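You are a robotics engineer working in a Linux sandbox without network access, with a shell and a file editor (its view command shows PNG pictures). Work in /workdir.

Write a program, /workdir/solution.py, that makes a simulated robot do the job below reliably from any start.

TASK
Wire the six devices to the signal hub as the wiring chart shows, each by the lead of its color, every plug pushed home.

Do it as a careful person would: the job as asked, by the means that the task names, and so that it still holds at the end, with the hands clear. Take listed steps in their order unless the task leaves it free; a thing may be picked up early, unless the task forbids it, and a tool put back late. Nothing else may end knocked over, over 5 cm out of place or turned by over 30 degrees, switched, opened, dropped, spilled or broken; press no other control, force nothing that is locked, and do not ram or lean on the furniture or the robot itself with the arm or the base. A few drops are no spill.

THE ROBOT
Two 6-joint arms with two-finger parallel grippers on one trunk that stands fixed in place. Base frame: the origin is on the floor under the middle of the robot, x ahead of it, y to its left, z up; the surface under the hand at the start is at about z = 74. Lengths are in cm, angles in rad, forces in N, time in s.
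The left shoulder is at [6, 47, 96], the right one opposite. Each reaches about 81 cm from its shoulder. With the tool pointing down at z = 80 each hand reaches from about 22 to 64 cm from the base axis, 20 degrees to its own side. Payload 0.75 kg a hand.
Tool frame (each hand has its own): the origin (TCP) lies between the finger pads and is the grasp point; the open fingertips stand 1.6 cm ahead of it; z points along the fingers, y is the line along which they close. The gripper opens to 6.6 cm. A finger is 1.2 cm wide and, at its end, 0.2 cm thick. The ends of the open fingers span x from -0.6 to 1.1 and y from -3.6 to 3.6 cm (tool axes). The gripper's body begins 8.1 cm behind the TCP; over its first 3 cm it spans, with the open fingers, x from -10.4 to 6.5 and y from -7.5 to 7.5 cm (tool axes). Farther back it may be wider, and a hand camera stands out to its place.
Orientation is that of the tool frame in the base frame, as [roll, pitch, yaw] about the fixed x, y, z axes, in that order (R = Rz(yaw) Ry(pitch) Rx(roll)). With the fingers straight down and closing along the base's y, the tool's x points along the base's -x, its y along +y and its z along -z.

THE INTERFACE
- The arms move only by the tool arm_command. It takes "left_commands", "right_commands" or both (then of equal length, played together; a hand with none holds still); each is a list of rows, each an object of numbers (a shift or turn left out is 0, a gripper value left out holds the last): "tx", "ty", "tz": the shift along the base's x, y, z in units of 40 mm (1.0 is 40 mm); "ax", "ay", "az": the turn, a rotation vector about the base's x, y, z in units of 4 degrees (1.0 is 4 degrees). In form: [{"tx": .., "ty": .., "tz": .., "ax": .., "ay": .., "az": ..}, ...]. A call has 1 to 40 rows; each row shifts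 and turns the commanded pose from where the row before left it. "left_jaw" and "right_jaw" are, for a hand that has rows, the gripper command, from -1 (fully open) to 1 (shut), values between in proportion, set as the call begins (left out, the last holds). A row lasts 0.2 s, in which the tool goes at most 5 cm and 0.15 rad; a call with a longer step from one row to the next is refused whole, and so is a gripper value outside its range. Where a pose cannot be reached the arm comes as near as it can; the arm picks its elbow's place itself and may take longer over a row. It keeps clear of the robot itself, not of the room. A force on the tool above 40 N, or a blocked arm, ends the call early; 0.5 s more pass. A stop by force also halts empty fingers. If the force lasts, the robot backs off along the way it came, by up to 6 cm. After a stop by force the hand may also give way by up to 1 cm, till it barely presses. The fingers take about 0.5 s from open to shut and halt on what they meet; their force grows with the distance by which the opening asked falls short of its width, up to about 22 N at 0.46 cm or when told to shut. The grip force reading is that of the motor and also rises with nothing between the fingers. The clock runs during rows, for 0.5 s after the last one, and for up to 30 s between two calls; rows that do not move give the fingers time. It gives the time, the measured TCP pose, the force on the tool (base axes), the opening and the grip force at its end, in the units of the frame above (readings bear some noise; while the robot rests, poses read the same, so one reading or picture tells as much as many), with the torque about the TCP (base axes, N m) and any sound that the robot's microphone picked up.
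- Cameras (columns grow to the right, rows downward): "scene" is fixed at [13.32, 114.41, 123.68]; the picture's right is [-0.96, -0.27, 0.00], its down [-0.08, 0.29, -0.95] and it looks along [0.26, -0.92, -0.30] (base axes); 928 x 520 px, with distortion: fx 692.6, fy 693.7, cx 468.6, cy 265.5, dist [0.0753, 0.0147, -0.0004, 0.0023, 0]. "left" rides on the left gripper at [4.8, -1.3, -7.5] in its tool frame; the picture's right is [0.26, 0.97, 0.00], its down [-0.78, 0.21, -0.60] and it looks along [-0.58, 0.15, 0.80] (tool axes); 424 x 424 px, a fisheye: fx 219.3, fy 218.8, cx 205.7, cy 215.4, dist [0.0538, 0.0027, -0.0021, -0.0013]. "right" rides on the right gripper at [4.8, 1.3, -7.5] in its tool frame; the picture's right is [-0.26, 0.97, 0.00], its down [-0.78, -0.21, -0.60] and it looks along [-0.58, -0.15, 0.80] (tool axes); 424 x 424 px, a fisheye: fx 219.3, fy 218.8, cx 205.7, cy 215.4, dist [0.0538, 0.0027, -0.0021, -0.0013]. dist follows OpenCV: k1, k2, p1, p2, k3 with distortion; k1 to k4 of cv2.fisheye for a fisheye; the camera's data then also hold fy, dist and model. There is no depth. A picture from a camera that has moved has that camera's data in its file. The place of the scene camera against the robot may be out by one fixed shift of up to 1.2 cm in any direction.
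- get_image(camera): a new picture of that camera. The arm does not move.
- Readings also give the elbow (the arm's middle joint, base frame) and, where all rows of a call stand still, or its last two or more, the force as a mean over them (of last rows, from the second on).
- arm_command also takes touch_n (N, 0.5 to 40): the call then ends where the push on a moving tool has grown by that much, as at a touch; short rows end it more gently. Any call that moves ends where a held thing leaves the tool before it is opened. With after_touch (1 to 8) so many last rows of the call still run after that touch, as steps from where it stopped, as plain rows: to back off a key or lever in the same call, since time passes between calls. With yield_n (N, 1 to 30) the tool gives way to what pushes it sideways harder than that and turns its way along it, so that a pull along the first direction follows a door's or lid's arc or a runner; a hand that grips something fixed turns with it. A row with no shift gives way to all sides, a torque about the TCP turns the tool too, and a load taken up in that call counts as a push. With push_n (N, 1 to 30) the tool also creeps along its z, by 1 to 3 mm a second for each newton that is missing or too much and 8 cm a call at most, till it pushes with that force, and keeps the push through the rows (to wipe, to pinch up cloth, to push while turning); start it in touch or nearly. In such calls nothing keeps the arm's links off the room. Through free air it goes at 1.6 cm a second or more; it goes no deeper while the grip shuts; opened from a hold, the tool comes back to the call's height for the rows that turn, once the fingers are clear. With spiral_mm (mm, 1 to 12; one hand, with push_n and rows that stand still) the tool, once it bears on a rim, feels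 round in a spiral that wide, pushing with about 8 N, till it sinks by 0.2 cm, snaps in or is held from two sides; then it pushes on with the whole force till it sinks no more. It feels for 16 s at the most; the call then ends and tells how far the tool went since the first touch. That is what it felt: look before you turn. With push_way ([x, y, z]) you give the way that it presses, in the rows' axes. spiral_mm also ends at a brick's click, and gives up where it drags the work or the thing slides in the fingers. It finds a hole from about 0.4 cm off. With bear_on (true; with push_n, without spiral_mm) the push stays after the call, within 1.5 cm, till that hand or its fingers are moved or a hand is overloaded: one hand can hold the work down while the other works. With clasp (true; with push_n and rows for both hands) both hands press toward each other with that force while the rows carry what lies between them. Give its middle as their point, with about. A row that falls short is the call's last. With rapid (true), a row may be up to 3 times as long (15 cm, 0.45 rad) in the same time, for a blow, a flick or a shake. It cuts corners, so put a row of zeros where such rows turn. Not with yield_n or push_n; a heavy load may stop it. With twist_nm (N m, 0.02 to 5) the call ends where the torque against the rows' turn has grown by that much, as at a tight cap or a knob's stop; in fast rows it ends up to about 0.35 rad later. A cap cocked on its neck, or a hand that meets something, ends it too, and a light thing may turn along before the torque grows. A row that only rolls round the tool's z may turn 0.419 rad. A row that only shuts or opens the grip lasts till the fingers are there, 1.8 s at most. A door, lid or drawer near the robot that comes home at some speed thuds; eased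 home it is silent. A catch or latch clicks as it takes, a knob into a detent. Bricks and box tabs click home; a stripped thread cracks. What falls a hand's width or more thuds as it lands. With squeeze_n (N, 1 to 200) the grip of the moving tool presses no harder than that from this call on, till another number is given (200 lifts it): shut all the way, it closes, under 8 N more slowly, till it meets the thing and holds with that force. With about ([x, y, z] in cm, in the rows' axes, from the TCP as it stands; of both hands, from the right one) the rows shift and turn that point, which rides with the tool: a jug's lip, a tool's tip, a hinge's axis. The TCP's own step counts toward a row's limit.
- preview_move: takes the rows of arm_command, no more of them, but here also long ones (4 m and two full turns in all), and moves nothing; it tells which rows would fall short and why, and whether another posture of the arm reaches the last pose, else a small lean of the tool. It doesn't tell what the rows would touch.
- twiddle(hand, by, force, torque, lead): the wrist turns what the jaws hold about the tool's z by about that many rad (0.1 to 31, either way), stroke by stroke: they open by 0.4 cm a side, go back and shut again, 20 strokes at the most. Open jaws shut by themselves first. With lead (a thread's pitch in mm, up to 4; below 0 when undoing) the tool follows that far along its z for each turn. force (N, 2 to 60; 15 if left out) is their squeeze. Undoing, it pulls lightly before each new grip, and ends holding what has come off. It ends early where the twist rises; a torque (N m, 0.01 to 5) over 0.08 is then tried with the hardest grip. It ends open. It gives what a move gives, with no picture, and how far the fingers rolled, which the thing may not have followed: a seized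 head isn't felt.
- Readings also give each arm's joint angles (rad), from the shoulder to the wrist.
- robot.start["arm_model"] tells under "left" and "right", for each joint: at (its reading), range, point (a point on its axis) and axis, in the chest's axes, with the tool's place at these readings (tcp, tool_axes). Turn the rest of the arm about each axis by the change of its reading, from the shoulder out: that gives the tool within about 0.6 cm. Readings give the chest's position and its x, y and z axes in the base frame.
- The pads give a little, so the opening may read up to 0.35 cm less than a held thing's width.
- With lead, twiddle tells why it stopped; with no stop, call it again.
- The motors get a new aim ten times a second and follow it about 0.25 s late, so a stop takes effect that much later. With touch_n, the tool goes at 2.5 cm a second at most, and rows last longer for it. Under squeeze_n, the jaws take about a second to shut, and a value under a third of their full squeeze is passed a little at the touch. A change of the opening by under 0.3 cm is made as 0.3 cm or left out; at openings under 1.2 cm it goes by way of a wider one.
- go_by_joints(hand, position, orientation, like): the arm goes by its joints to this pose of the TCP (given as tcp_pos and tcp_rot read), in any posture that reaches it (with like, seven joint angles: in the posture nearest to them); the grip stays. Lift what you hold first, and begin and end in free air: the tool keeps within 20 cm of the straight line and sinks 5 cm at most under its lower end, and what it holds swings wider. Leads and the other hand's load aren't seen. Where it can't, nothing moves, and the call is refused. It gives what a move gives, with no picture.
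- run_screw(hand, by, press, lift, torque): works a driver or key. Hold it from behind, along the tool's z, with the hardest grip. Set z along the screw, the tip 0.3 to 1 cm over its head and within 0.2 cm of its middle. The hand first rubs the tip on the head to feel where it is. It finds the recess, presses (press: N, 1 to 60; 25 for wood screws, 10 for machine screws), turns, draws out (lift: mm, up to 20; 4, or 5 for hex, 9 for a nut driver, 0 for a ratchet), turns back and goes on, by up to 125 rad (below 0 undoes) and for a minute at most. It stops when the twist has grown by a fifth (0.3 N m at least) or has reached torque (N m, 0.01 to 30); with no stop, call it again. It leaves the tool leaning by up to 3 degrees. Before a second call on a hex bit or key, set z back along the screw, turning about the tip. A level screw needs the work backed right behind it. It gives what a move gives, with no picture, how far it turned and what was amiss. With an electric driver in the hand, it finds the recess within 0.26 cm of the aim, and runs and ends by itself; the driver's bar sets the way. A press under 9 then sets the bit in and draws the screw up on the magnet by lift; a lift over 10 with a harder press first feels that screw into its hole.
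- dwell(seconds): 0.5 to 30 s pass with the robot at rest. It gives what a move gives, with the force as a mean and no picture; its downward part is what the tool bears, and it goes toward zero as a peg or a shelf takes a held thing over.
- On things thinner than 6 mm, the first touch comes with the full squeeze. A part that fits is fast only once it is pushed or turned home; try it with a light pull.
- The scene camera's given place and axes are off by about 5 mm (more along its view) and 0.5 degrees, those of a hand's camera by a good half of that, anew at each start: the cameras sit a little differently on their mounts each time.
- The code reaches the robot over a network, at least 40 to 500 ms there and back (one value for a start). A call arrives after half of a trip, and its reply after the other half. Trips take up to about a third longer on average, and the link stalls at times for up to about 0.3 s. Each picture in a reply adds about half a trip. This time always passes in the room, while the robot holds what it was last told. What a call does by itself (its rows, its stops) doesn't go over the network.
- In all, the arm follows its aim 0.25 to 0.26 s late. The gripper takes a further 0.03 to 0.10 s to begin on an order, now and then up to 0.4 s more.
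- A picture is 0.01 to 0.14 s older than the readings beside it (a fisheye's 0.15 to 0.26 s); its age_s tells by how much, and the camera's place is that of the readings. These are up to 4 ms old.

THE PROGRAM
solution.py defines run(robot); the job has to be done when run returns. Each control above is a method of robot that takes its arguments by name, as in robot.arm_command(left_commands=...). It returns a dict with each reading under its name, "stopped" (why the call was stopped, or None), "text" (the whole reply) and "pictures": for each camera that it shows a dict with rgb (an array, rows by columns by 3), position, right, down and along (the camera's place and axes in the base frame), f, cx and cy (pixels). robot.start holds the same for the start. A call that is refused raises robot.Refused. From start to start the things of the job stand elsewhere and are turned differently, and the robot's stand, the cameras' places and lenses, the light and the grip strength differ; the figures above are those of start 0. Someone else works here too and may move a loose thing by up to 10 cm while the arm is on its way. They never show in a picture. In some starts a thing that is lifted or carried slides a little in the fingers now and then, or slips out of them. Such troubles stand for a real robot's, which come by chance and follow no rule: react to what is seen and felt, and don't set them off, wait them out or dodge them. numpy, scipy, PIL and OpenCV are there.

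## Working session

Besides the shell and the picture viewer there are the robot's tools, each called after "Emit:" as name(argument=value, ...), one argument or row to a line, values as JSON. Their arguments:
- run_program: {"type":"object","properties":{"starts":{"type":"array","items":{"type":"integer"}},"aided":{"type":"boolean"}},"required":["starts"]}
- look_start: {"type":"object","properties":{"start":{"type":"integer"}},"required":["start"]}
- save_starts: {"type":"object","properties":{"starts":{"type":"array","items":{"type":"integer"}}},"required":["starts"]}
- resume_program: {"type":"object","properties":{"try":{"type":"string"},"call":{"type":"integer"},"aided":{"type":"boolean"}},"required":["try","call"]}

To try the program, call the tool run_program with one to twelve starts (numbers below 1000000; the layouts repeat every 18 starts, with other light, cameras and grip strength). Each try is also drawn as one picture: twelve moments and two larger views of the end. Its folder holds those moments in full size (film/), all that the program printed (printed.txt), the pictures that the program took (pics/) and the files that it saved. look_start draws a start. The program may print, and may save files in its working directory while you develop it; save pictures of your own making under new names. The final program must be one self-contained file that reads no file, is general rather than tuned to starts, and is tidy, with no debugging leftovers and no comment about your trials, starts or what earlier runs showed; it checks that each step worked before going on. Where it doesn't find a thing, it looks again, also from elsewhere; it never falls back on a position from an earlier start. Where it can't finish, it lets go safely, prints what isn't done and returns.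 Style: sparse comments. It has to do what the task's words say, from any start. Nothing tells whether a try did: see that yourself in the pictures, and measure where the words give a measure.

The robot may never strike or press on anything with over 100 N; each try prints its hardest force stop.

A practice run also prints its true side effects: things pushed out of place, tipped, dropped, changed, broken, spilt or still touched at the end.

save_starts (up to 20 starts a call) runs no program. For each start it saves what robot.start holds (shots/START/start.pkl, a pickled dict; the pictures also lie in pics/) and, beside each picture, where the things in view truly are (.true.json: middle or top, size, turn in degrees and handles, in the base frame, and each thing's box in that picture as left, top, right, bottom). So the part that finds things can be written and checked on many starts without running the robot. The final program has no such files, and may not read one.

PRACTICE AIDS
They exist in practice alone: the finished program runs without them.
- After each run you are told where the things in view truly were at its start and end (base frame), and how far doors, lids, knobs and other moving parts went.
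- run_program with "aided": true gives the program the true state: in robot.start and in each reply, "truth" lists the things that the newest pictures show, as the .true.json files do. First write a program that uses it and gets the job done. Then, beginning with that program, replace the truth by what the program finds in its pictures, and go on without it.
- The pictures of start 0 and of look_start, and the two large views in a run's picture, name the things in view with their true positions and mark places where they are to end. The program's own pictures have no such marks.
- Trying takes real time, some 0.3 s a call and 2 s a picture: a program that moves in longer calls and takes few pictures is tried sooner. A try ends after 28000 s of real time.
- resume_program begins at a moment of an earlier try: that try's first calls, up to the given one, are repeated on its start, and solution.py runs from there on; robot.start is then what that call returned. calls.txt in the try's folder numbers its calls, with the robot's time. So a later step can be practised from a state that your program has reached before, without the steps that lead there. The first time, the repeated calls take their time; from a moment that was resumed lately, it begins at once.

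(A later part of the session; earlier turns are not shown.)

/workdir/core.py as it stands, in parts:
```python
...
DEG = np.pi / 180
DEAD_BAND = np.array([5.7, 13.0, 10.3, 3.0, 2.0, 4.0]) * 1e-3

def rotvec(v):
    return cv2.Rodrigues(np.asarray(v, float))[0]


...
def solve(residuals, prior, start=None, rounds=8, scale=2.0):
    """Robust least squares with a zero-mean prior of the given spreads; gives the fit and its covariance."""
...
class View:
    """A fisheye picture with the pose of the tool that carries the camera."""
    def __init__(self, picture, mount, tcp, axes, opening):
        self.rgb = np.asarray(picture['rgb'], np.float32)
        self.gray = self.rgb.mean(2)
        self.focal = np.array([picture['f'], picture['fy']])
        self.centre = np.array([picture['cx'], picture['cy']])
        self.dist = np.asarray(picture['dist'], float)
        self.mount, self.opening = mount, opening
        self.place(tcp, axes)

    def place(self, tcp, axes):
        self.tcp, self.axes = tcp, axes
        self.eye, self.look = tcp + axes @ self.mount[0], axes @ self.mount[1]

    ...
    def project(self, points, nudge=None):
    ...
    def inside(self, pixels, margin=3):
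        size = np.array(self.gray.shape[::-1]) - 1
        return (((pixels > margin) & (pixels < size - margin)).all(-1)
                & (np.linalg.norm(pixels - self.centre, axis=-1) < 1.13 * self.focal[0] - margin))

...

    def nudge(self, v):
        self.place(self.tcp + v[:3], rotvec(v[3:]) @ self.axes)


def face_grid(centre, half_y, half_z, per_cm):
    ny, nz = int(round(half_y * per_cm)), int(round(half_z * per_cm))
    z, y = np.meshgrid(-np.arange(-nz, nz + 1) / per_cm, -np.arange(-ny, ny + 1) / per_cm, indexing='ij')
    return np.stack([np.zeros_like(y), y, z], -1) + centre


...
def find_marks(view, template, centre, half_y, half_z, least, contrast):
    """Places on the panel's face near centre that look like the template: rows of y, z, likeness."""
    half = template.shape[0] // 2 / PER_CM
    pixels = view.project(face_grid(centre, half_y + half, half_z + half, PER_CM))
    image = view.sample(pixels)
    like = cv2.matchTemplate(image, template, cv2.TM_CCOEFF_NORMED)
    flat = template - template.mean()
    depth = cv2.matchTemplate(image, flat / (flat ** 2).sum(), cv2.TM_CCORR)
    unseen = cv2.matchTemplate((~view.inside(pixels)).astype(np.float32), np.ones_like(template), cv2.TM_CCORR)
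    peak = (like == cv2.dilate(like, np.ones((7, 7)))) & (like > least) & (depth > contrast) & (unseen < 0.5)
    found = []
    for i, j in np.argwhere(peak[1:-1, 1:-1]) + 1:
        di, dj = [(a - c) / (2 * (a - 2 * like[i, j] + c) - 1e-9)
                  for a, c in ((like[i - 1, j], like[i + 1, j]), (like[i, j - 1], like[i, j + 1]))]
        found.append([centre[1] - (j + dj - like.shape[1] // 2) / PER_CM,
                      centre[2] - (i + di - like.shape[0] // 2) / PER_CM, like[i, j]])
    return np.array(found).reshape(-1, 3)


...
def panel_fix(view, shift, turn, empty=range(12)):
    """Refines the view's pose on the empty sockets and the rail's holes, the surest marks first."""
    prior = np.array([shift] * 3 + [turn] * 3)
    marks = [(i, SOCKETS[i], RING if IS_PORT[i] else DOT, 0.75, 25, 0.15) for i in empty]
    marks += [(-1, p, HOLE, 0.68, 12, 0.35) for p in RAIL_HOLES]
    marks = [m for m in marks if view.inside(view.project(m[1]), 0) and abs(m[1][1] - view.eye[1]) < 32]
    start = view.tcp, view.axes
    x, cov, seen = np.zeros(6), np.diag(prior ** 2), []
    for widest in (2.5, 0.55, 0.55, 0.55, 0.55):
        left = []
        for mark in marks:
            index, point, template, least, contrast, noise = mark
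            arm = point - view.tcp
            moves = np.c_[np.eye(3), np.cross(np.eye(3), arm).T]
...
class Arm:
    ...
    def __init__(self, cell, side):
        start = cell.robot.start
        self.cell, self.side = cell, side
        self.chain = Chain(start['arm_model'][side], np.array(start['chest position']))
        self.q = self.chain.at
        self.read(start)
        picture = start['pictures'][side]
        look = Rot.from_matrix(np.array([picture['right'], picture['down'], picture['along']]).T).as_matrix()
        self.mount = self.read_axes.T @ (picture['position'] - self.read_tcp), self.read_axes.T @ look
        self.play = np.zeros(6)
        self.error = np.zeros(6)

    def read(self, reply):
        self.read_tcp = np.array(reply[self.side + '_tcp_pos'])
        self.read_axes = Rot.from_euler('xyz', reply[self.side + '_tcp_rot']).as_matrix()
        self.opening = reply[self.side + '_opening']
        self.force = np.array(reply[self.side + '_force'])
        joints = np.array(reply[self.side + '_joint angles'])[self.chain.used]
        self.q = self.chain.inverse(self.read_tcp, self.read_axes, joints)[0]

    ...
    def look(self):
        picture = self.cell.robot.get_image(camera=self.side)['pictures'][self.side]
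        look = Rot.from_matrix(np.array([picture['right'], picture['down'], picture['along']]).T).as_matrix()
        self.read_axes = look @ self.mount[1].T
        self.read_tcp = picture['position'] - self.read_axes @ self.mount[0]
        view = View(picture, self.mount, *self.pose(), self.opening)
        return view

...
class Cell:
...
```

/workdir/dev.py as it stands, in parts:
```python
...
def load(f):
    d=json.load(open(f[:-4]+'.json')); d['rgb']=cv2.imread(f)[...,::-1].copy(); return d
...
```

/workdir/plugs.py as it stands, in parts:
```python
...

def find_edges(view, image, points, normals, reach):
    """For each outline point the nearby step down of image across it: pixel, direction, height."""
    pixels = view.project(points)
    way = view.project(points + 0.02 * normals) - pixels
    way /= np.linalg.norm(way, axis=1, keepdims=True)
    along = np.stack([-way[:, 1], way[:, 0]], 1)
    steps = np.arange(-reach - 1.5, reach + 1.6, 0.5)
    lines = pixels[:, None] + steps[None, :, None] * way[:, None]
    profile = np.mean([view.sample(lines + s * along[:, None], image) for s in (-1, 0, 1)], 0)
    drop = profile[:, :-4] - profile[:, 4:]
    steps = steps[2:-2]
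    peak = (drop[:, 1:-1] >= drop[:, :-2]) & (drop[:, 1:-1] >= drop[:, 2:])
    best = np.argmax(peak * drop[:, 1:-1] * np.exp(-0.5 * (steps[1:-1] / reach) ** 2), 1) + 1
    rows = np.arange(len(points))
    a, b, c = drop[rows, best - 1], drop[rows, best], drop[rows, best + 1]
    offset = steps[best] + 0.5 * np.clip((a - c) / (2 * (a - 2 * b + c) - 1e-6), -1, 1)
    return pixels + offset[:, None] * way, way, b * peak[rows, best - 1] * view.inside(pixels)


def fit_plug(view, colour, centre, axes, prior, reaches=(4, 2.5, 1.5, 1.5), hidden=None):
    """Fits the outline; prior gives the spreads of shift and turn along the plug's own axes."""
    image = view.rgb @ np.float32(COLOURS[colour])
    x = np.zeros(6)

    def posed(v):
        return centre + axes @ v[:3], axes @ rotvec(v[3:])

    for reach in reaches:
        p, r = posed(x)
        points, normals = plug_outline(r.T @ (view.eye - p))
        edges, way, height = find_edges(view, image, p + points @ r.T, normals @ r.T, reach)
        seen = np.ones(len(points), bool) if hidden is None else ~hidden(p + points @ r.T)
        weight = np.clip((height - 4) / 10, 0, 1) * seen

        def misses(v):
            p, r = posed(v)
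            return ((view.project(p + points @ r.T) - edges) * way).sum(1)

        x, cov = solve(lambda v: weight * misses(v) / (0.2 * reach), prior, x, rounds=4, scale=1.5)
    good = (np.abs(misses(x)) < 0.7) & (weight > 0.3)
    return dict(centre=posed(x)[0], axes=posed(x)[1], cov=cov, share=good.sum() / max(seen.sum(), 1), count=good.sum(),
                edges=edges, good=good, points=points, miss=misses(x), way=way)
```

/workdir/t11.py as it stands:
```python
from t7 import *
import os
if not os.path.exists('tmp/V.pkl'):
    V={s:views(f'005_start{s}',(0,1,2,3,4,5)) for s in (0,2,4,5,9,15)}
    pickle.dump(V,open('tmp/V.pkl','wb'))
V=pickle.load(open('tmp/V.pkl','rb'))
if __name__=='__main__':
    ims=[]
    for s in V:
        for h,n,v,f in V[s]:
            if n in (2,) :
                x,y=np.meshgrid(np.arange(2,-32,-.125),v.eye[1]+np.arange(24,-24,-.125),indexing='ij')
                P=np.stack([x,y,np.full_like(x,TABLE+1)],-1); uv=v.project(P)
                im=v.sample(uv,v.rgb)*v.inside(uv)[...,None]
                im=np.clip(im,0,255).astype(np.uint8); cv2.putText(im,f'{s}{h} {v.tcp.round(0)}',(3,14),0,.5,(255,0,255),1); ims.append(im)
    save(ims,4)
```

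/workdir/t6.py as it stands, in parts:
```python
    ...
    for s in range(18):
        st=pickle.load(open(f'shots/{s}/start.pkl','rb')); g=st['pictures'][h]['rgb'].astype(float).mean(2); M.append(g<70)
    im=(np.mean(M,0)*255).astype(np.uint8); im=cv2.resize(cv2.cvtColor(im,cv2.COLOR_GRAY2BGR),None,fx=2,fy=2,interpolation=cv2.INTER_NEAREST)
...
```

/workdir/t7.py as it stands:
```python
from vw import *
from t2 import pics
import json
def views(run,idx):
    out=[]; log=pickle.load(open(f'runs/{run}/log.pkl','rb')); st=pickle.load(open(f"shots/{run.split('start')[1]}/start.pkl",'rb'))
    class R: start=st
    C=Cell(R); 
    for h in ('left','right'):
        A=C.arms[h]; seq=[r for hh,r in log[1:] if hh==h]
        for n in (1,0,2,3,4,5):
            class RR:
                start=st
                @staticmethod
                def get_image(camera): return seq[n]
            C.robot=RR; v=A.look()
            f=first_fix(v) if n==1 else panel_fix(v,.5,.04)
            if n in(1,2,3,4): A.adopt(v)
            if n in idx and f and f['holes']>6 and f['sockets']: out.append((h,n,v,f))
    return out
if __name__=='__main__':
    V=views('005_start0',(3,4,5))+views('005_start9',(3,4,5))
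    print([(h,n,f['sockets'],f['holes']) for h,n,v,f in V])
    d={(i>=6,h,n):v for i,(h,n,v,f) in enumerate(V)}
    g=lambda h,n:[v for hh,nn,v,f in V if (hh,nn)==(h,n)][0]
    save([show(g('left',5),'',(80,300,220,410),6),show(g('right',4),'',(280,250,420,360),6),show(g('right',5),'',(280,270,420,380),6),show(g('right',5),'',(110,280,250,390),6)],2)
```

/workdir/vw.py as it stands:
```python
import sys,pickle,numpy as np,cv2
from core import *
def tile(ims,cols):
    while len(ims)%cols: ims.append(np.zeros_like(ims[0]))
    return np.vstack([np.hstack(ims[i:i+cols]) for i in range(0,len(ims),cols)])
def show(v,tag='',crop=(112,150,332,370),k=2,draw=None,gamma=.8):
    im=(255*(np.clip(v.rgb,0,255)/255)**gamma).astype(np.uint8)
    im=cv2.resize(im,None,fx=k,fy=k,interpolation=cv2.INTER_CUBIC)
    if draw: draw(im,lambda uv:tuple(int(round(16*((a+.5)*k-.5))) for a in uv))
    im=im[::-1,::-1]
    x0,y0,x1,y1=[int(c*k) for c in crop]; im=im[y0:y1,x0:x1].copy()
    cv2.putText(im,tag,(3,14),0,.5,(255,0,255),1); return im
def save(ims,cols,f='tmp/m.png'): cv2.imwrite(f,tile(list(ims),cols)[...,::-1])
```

View /workdir/tmp/m.png

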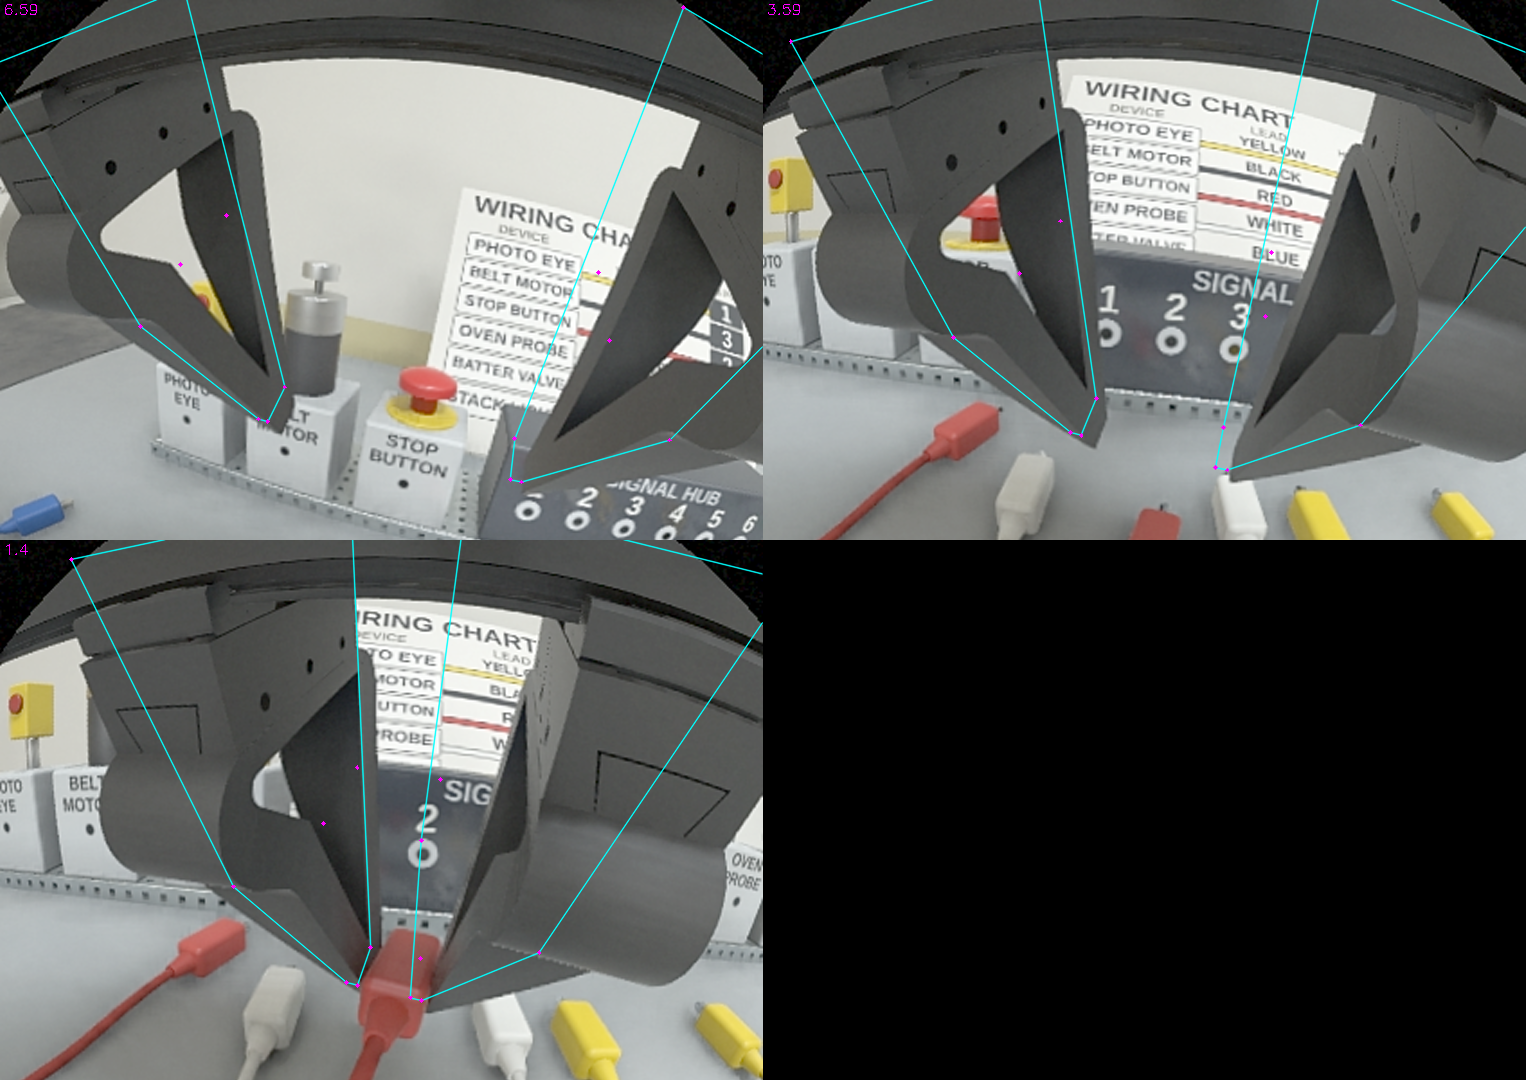

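```bash
cd /workdir && cat > t14.py <<'E'
from t11 import *
from plugs import *
from scipy.optimize import least_squares
np.set_printoptions(precision=2,suppress=True,linewidth=200)
VS=[]
for s in range(18):
    st=pickle.load(open(f'shots/{s}/start.pkl','rb'))
    class R: start=st
    C=Cell(R)
    for h,A in C.arms.items(): VS.append(View(st['pictures'][h],A.mount,np.zeros(3),np.eye(3),A.opening))
# A(x,z) B(x,z) C(x,z) A'(x,y,z) D(x,y,z)
par=np.array([.6,1.6,-.6,1.6,-1.2,-4,.6,.2,1.6,1.0,2.2,-2.])
def model(par,op):
    A=np.array([par[0],0,par[1]]);B=np.array([par[2],0,par[3]]);C=np.array([par[4],0,par[5]]);A2=par[6:9];D=par[9:12]
    P=[];N=[]
    for s in(-1,1):
        for a,b,n,k in((A,B,[0,0,1],5),(B,C,[-1,0,0],14),(A2,D,[1,.3,0],14)):
            for t in np.linspace(.1,.9,k): P.append((a+t*(b-a))*[1,s,1]+[0,s*op/2,0]); N.append((b-a)*[1,s,1])
    return np.array(P),np.array(N)
def edges(v,P,T,reach):
    N=np.cross(T,P-v.eye); N/=np.linalg.norm(N,axis=1,keepdims=True)
    ins=np.c_[0*P[:,0],np.sign(P[:,1])*(v.opening/2+.9),0*P[:,0]-1]
    N*=np.sign(((P-ins)*N).sum(1))[:,None]
    return find_edges(v,-np.log(v.gray+15)*60,P,N,reach)
X=np.zeros((36,6))
for it,reach in enumerate((12,10,8,6,4,3,2,2,1.5)):
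    E=[]
    for v,x in zip(VS,X):
        v.place(x[:3],rotvec(x[3:])); E.append(edges(v,*model(par,v.opening),reach)); v.place(np.zeros(3),np.eye(3))
    def res1(p,x,v,e): return ((v.project(model(p,v.opening)[0],x)-e[0])*e[1]).sum(1)*np.clip(e[2]/15,0,1)
    def res(z):
        X=z[12:].reshape(-1,6)
        return np.concatenate([res1(z[:12],x,v,e)/(.15*reach) for x,v,e in zip(X,VS,E)]+[(X/[.2,.2,.2,.004,.004,.004]).ravel()*.5,(z[:12]-par)*2])
    from scipy.sparse import lil_matrix
    S=lil_matrix((36*66+216+12,228)); S[:,:12]=1
    for i in range(36): S[i*66:(i+1)*66,12+6*i:18+6*i]=1; S[36*66+6*i:36*66+6*i+6,12+6*i:18+6*i]=1
    z=least_squares(res,np.r_[par,X.ravel()],loss='cauchy',jac_sparsity=S,max_nfev=12,x_scale='jac').x
    par,X=z[:12],z[12:].reshape(-1,6); print(reach,par,np.median(np.abs(res(z)[:36*66]))*.15*reach)
print(X[:,:3].mean(0),X[:,:3].std(0),X[:,3:].std(0)/DEG,np.abs(X[:,:3]).max(0))
ims=[]
for i in (0,1,4,5,10,33):
    v=VS[i]
    def d(im,tr):
        for p in v.project(model(par,v.opening)[0],X[i]): cv2.circle(im,tr(p),16,(255,0,255),-1,shift=4)
    ims.append(show(v,str(i),(40,50,400,290),2,d,.7))
save(ims,2)
E
rm tmp/m.png; python t14.py
```

```text
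12 [ 0.12  1.65 -0.4   1.31 -1.35 -3.89  0.64  0.31  1.48  1.09  2.33 -1.95] 0.6942821470789966
10 [ 0.08  1.58 -0.37  1.48 -1.35 -3.97  0.65  0.22  1.45  1.11  2.28 -1.87] 0.34915670621110906
8 [ 0.28  1.62 -0.36  1.56 -1.34 -4.01  0.64  0.24  1.41  1.12  2.24 -1.88] 0.2389705554373097
6 [ 1.02  1.62 -0.37  1.6  -1.34 -4.02  0.64  0.26  1.41  1.12  2.24 -1.88] 0.18817922869049414
4 [ 2.85  1.56 -0.37  1.59 -1.34 -4.01  0.64  0.26  1.4   1.12  2.24 -1.89] 0.1617346507213334
3 [ 3.64  1.51 -0.37  1.6  -1.34 -4.01  0.64  0.26  1.4   1.12  2.23 -1.89] 0.138366260708519
2 [ 4.02  1.47 -0.37  1.61 -1.34 -4.    0.64  0.27  1.4   1.12  2.22 -1.89] 0.11476172381936439
2 [ 4.32  1.46 -0.37  1.61 -1.34 -4.    0.64  0.27  1.4   1.13  2.22 -1.89] 0.11306298334644033
1.5 [ 4.94  1.44 -0.37  1.61 -1.33 -3.99  0.64  0.27  1.4   1.13  2.22 -1.89] 0.10012936756713267
[-0.17  0.03 -0.06] [0.24 0.17 0.26] [1.68 0.36 1.15] [0.6  0.49 0.58]
```

View /workdir/tmp/m.png

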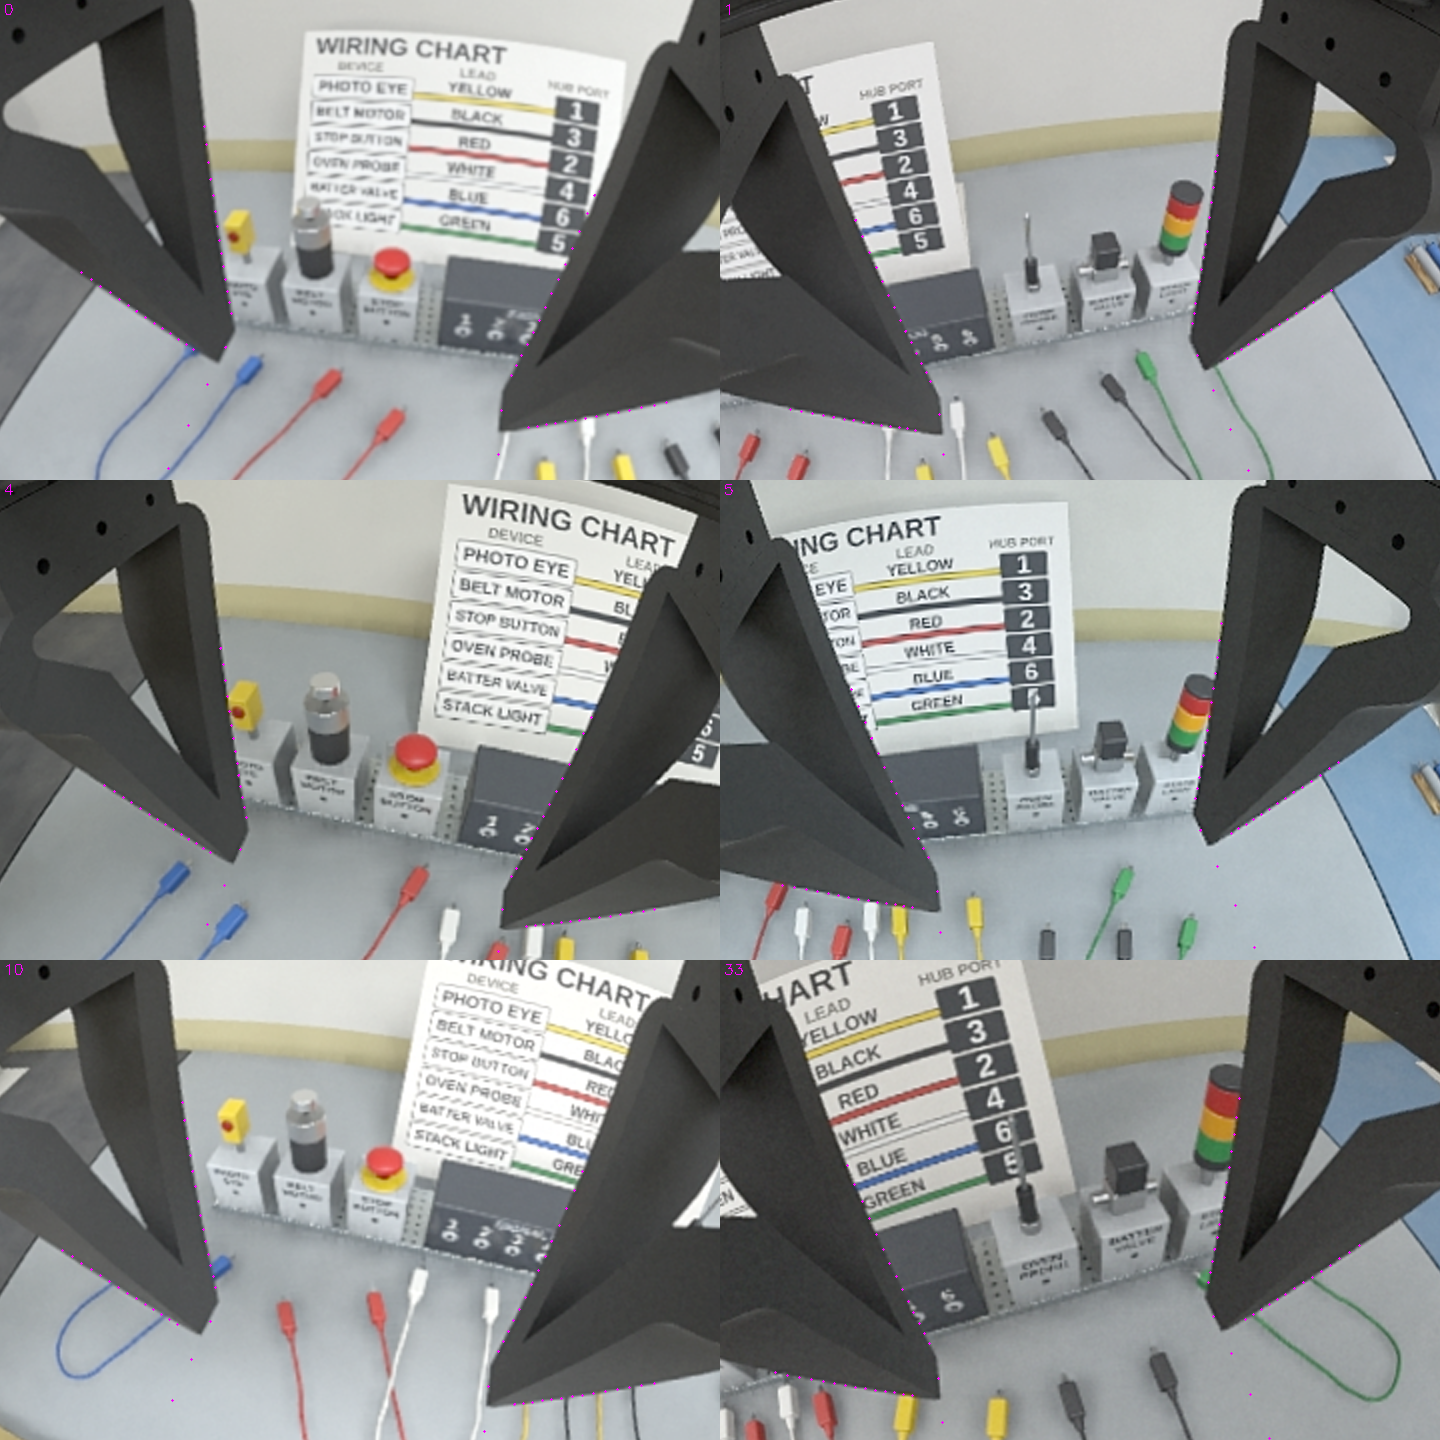

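```bash
cd /workdir && sed -i 's/(z\[:12\]-par)\*2\])/(z[:12]-par)*2+np.r_[(z[0]-.6)*300,[0]*11]])/' t14.py && sed -i 's/^print(X\[:,:3\].mean(0).*/for k in (0,1): print(X[k::2].mean(0)*[1,1,1,57,57,57],X[k::2].std(0)*[1,1,1,57,57,57])\nprint(X[:12]*[1,1,1,57,57,57])/' t14.py && python t14.py
```

```text
12 [ 0.61  1.68 -0.44  1.3  -1.3  -3.58  0.61  0.31  1.54  1.09  2.34 -1.94] 0.7840091958554212
10 [-0.22  1.36 -0.38  1.43 -1.3  -3.71  0.61  0.3   1.52  1.11  2.36 -1.92] 0.3575899091683798
8 [ 0.02  1.43 -0.37  1.45 -1.3  -3.73  0.62  0.28  1.5   1.11  2.36 -1.92] 0.2555206846996372
6 [ 1.34  1.5  -0.36  1.53 -1.3  -3.73  0.62  0.29  1.49  1.11  2.34 -1.92] 0.2131247517112179
4 [ 3.52  1.46 -0.36  1.59 -1.3  -3.76  0.62  0.29  1.49  1.12  2.34 -1.93] 0.1768297807757531
3 [ 2.43  1.48 -0.36  1.6  -1.3  -3.75  0.62  0.29  1.5   1.12  2.34 -1.93] 0.14548018403940385
2 [ 2.13  1.47 -0.36  1.61 -1.3  -3.74  0.62  0.3   1.5   1.12  2.33 -1.94] 0.128076813504975
2 [ 2.16  1.46 -0.36  1.62 -1.3  -3.74  0.62  0.3   1.5   1.12  2.33 -1.94] 0.12289660591688642
1.5 [ 2.19  1.45 -0.36  1.62 -1.3  -3.74  0.61  0.3   1.5   1.12  2.32 -1.94] 0.10963064680131182
[-0.19  0.14  0.03  1.46  0.15  1.  ] [0.22 0.15 0.29 0.36 0.37 0.52]
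[-0.14 -0.07 -0.08 -1.5   0.1  -1.14] [0.25 0.15 0.23 0.57 0.29 0.35]
[[ 0.01  0.16  0.48  1.2  -0.04  0.55]
 [-0.02 -0.14 -0.4  -1.34  0.34 -1.1 ]
 [ 0.11  0.16 -0.19  1.56  0.66  0.24]
 [ 0.17  0.27  0.14 -0.   -0.56 -1.97]
 [-0.14  0.49 -0.32  1.26  0.63  0.68]
 [ 0.01 -0.2  -0.14 -1.46  0.55 -0.97]
 [-0.43  0.21  0.06  1.8   0.12  1.32]
 [ 0.32 -0.21 -0.2  -0.64 -0.1  -1.42]
 [-0.03  0.4  -0.03  1.21  0.32  0.63]
 [ 0.14 -0.28  0.03 -1.38  0.37 -1.04]
 [-0.59 -0.04  0.42  1.83  0.1   1.13]
 [-0.05  0.05 -0.56 -2.05  0.27 -1.33]]
```

```bash
cd /workdir && python - <<'E'
s=open('t14.py').read()
s=s.replace("par=np.array([.6,1.6,-.6,1.6,-1.2,-4,.6,.2,1.6,1.0,2.2,-2.])","par=np.array([.55,0,1.6,-.45,0,1.6,-1.35,0,-4,.6,.25,1.5,1.1,2.3,-1.9]); par0=par.copy(); K=15\nPR=np.array([.01,.2,.1,.2,.2,.1,.3,.3,.01,.3,.3,.01,.3,.3,.01])")
s=s.replace("A=np.array([par[0],0,par[1]]);B=np.array([par[2],0,par[3]]);C=np.array([par[4],0,par[5]]);A2=par[6:9];D=par[9:12]","A,B,C,A2,D=par.reshape(5,3)")
a=s.index("    def res(z):"); b=s.index("for k in (0,1)")
s=s[:a]+'''    def res(z):
        X=z[K:].reshape(-1,6)
        r=np.concatenate([res1(z[:K],x,v,e)/(.2*reach) for x,v,e in zip(X,VS,E)])
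        return np.concatenate([np.sign(r)*np.sqrt(np.log1p(r*r)),(X/[.2,.2,.2,.005,.005,.005]).ravel(),(z[:K]-par0)/PR])
    from scipy.sparse import lil_matrix
    S=lil_matrix((36*66+216+K,216+K)); S[:,:K]=1
    for i in range(36): S[i*66:(i+1)*66,K+6*i:K+6+6*i]=1; S[36*66+6*i:36*66+6*i+6,K+6*i:K+6+6*i]=1
    z=least_squares(res,np.r_[par,X.ravel()],jac_sparsity=S,max_nfev=12,x_scale='jac').x
    par,X=z[:K],z[K:].reshape(-1,6); print(reach,par,np.median(np.abs(res(z)[:36*66]))*.2*reach)
'''+s[b:]
open('t14.py','w').write(s)
E
python t14.py
```

```text
12 [ 0.55 -0.03  1.63 -0.29  0.03  1.54 -2.02  0.45 -4.    0.79  0.23  1.5   1.4   1.92 -1.9 ] 0.2784419747225729
10 [ 0.55 -0.05  1.55 -0.17 -0.03  1.55 -2.1   0.48 -4.    0.8   0.25  1.5   1.45  1.81 -1.9 ] 0.15605336056140173
8 [ 0.55 -0.04  1.56 -0.14 -0.05  1.53 -2.11  0.49 -4.    0.8   0.25  1.5   1.46  1.77 -1.9 ] 0.12228263782198193
6 [ 0.55 -0.04  1.56 -0.13 -0.06  1.52 -2.11  0.49 -4.    0.8   0.26  1.5   1.47  1.75 -1.9 ] 0.10685459772058858
4 [ 0.55 -0.04  1.56 -0.13 -0.06  1.51 -2.11  0.49 -4.    0.79  0.26  1.5   1.48  1.71 -1.9 ] 0.09309654502095895
3 [ 0.55 -0.04  1.55 -0.12 -0.06  1.51 -2.11  0.49 -4.    0.79  0.26  1.5   1.48  1.7  -1.9 ] 0.08715586979449536
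2 [ 0.55 -0.04  1.55 -0.12 -0.06  1.5  -2.1   0.48 -4.    0.79  0.26  1.5   1.49  1.68 -1.9 ] 0.08304795596197323
2 [ 0.55 -0.04  1.55 -0.12 -0.06  1.5  -2.1   0.48 -4.    0.79  0.26  1.5   1.49  1.67 -1.9 ] 0.0829020281275158
1.5 [ 0.55 -0.04  1.54 -0.12 -0.06  1.49 -2.09  0.48 -4.    0.79  0.25  1.5   1.49  1.66 -1.9 ] 0.07978596460090706
[-0.03  0.07  0.06 -0.05 -0.03 -0.07] [0.27 0.18 0.34 0.12 0.15 0.18]
[ 0.01  0.02 -0.05 -0.08  0.02 -0.  ] [0.28 0.2  0.25 0.14 0.18 0.17]
[[ 0.16  0.12  0.53  0.22  0.27 -0.27]
 [ 0.14 -0.05 -0.4  -0.13  0.14 -0.01]
 [ 0.47  0.21 -0.79  0.03  0.03 -0.19]
 [ 0.5   0.57 -0.45 -0.36 -0.15 -0.53]
 [ 0.02  0.42 -0.26 -0.1   0.   -0.2 ]
 [ 0.15 -0.12 -0.11  0.05  0.25  0.24]
 [-0.29  0.15  0.19  0.09 -0.05  0.2 ]
 [ 0.52 -0.07 -0.33  0.12  0.22 -0.3 ]
 [ 0.12  0.34  0.01 -0.09 -0.09 -0.28]
 [ 0.28 -0.21  0.07 -0.01  0.17  0.08]
 [-0.46 -0.1   0.57 -0.13  0.05 -0.19]
 [ 0.1   0.16 -0.48 -0.16 -0.08 -0.06]]
```

```bash
cd /workdir && python - <<'E'
s=open('core.py').read()
s=s.replace("DEAD_BAND = ","""# Tool frame, y measured outward from the pad: three edges of a finger, and its whole outline from the camera.
FINGER_EDGES = np.array([[[0.55, -0.04, 1.54], [-0.12, -0.06, 1.49]], [[-0.12, -0.06, 1.49], [-2.09, 0.48, -4.0]],
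                         [[0.79, 0.25, 1.5], [1.49, 1.66, -1.9]]])
FINGER_HULL = np.array([[0.7, -0.05, 1.6], [-0.15, -0.06, 1.55], [-2.2, 0.45, -4.0], [-2.5, 0.3, -8.0], [1.6, 0.0, -4.0],
                        [0.8, 0.27, 1.55], [1.55, 1.7, -1.9], [1.6, 2.9, -3.0], [1.0, 4.2, -4.0], [1.0, 4.2, -8.0]])
DEAD_BAND = """,1)
s=s.replace("""    def nudge(self, v):""","""    def finger_points(self, points, side):
        return self.tcp + (points * [1, side, 1] + [0, side * self.opening / 2, 0]) @ self.axes.T

    def mask_fingers(self):
        mask = np.zeros(self.gray.shape, np.uint8)
        for side in (-1, 1):
            outline = self.project(self.finger_points(FINGER_HULL, side))
            cv2.fillConvexPoly(mask, cv2.convexHull(outline.round().astype(np.int32)), 1)
        self.fingers = cv2.dilate(mask, np.ones((3, 3)))

    def clear(self, pixels, margin=3):
        u, v = np.moveaxis(np.clip(pixels.round().astype(int), 0, np.array(self.gray.shape[::-1]) - 1), -1, 0)
        return self.inside(pixels, margin) & (self.fingers[v, u] == 0)

    def nudge(self, v):""",1)
s=s.replace("""        self.place(tcp, axes)

    def place""","""        self.place(tcp, axes)
        self.mask_fingers()

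    def place""",1)
p=open('plugs.py').read()
a=p.index('def find_edges'); b=p.index('def fit_plug')
fe=p[a:b]; p=p[:a]+p[b:]; open('plugs.py','w').write(p)
s=s.replace("def face_grid",fe+'''def fit_mount(view):
    """The camera's true place on the gripper, from where it sees the fingers' edges."""
    spans = [(a, b, np.linspace(0.1, 0.9, n)[:, None]) for (a, b), n in zip(FINGER_EDGES, (5, 14, 14))]
    points, ahead, inner = (np.vstack([view.finger_points(p, side) for side in (-1, 1)]) for p in (
        np.vstack([a + t * (b - a) for a, b, t in spans]), np.vstack([b + 0 * t for a, b, t in spans]),
        np.tile([0, 0.9, -1], (33, 1))))
    image, start, fits = -60 * np.log(view.gray + 15), (view.tcp, view.axes), []
    for guess in (0, -0.6, 0.6):
        x = np.r_[guess * view.look[:, 2], 0, 0, 0]
        for reach in (12, 8, 5, 3, 2, 1.5):
            view.nudge(x)
            normals = np.cross(ahead - points, points - view.eye)
            normals *= np.sign(((points - inner) * normals).sum(1))[:, None] / np.linalg.norm(normals, axis=1)[:, None]
            edges, way, height = find_edges(view, image, points, normals, reach)
            view.place(*start)
            weight = np.clip(height / 15, 0, 1)
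            x, _ = solve(lambda v: ((view.project(points, v) - edges) * way).sum(1) * weight / (0.2 * reach),
                         [0.3] * 3 + [0.004] * 3, x, rounds=4, scale=1)
        fits.append((np.mean((np.abs(((view.project(points, x) - edges) * way).sum(1)) < 0.5) & (weight > 0.3)), x))
    share, x = max(fits, key=lambda f: f[0])
    view.nudge(x)
    mount = start[1].T @ (view.eye - start[0]), start[1].T @ view.look
    view.place(*start)
    return mount, share


def face_grid''',1)
s=s.replace("(~view.inside(pixels)).astype","(~view.clear(pixels)).astype").replace("if view.inside(view.project(m[1]), 0) and","if view.clear(view.project(m[1]), 0) and")
s=s.replace("""        self.mount = self.read_axes.T @ (picture['position'] - self.read_tcp), self.read_axes.T @ look
""","""        self.given_mount = self.read_axes.T @ (picture['position'] - self.read_tcp), self.read_axes.T @ look
        self.mount, self.mount_share = fit_mount(View(picture, self.given_mount, np.zeros(3), np.eye(3), self.opening))
""")
s=s.replace("""        self.read_axes = look @ self.mount[1].T
        self.read_tcp = picture['position'] - self.read_axes @ self.mount[0]""","""        self.read_axes = look @ self.given_mount[1].T
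        self.read_tcp = picture['position'] - self.read_axes @ self.given_mount[0]""")
open('core.py','w').write(s)
E
cat > t15.py <<'E'
from vw import *
from plugs import *
np.set_printoptions(precision=2,suppress=True,linewidth=200)
def cell(s):
    class R: start=pickle.load(open(f'shots/{s}/start.pkl','rb'))
    return Cell(R)
def remount(v,m):
    eye,look=v.eye,v.look; v.mount=m; axes=look@m[1].T; v.place(eye-axes@m[0],axes); v.mask_fingers(); return v
if __name__=='__main__':
    for s in range(18):
        C=cell(s); print(s,[(A.mount[0]-A.given_mount[0],round(A.mount_share,2)) for A in C.arms.values()])
    ims=[]
    for s,idx in((2,(0,9)),(4,(0,5))):
        L=pickle.load(open(f'runs/006_start{s}/log.pkl','rb')); A=cell(s).arms['left']
        for i in idx:
            v=remount(L[i][1],A.mount)
            print(fit_mount(v)[0][0]-A.mount[0],fit_mount(v)[1])
            def d(im,tr):
                for c in cv2.findContours(v.fingers,cv2.RETR_EXTERNAL,cv2.CHAIN_APPROX_SIMPLE)[0]:
                    cv2.polylines(im,[np.array([tr(p) for p in c[:,0]],np.int32)],True,(0,255,255),1,cv2.LINE_AA,4)
            ims.append(show(v,str(v.opening),(0,0,424,290),1.7,d,.55))
    save(ims,2)
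E
rm tmp/m.png; python t15.py
```

```text
0 [(array([0.12, 0.12, 0.5 ]), np.float64(1.0)), (array([ 0.13, -0.07, -0.42]), np.float64(1.0))]
1 [(array([ 0.47,  0.2 , -0.8 ]), np.float64(1.0)), (array([ 0.53,  0.5 , -0.45]), np.float64(0.94))]
2 [(array([ 0.02,  0.4 , -0.26]), np.float64(1.0)), (array([ 0.12, -0.09, -0.13]), np.float64(1.0))]
3 [(array([-0.27,  0.17,  0.18]), np.float64(0.97)), (array([ 0.51, -0.08, -0.36]), np.float64(1.0))]
4 [(array([0.13, 0.31, 0.01]), np.float64(0.97)), (array([ 0.26, -0.2 ,  0.05]), np.float64(1.0))]
5 [(array([-0.46, -0.13,  0.56]), np.float64(0.98)), (array([ 0.11,  0.14, -0.49]), np.float64(0.88))]
6 [(array([ 0.55, -0.16,  0.04]), np.float64(0.98)), (array([-0.  , -0.  , -0.13]), np.float64(0.92))]
7 [(array([ 0.18, -0.19, -0.08]), np.float64(0.98)), (array([-0.34,  0.2 ,  0.11]), np.float64(0.98))]
8 [(array([-0.17,  0.13, -0.07]), np.float64(0.97)), (array([-0.12, -0.12,  0.08]), np.float64(0.95))]
9 [(array([ 0.3 , -0.15, -0.21]), np.float64(0.94)), (array([-0.2 ,  0.09,  0.14]), np.float64(0.98))]
10 [(array([ 0.03, -0.13, -0.19]), np.float64(0.97)), (array([-0.33,  0.06,  0.08]), np.float64(0.95))]
11 [(array([-0.18,  0.06, -0.13]), np.float64(0.98)), (array([-0.28, -0.26,  0.04]), np.float64(0.94))]
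12 [(array([-0.08,  0.2 ,  0.49]), np.float64(1.0)), (array([-0.22, -0.03,  0.47]), np.float64(0.98))]
13 [(array([-0.34,  0.32,  0.62]), np.float64(0.95)), (array([-0.17, -0.3 ,  0.17]), np.float64(0.98))]
14 [(array([-0.14,  0.01,  0.11]), np.float64(0.98)), (array([ 0.31,  0.1 , -0.18]), np.float64(0.95))]
15 [(array([ 0.05, -0.09, -0.08]), np.float64(0.95)), (array([ 0.24,  0.23, -0.07]), np.float64(0.95))]
16 [(array([-0.13, -0.07,  0.13]), np.float64(0.98)), (array([-0.  ,  0.06,  0.25]), np.float64(0.97))]
17 [(array([-0.41,  0.13,  0.14]), np.float64(0.95)), (array([-0.33, -0.07, -0.3 ]), np.float64(1.0))]
[-0.07  0.02  0.15] 0.8181818181818182
[-0.33  0.07  0.8 ] 0.3787878787878788
[-0.08  0.02  0.16] 0.7878787878787878
[-0.1   0.01  0.22] 0.42424242424242425
```

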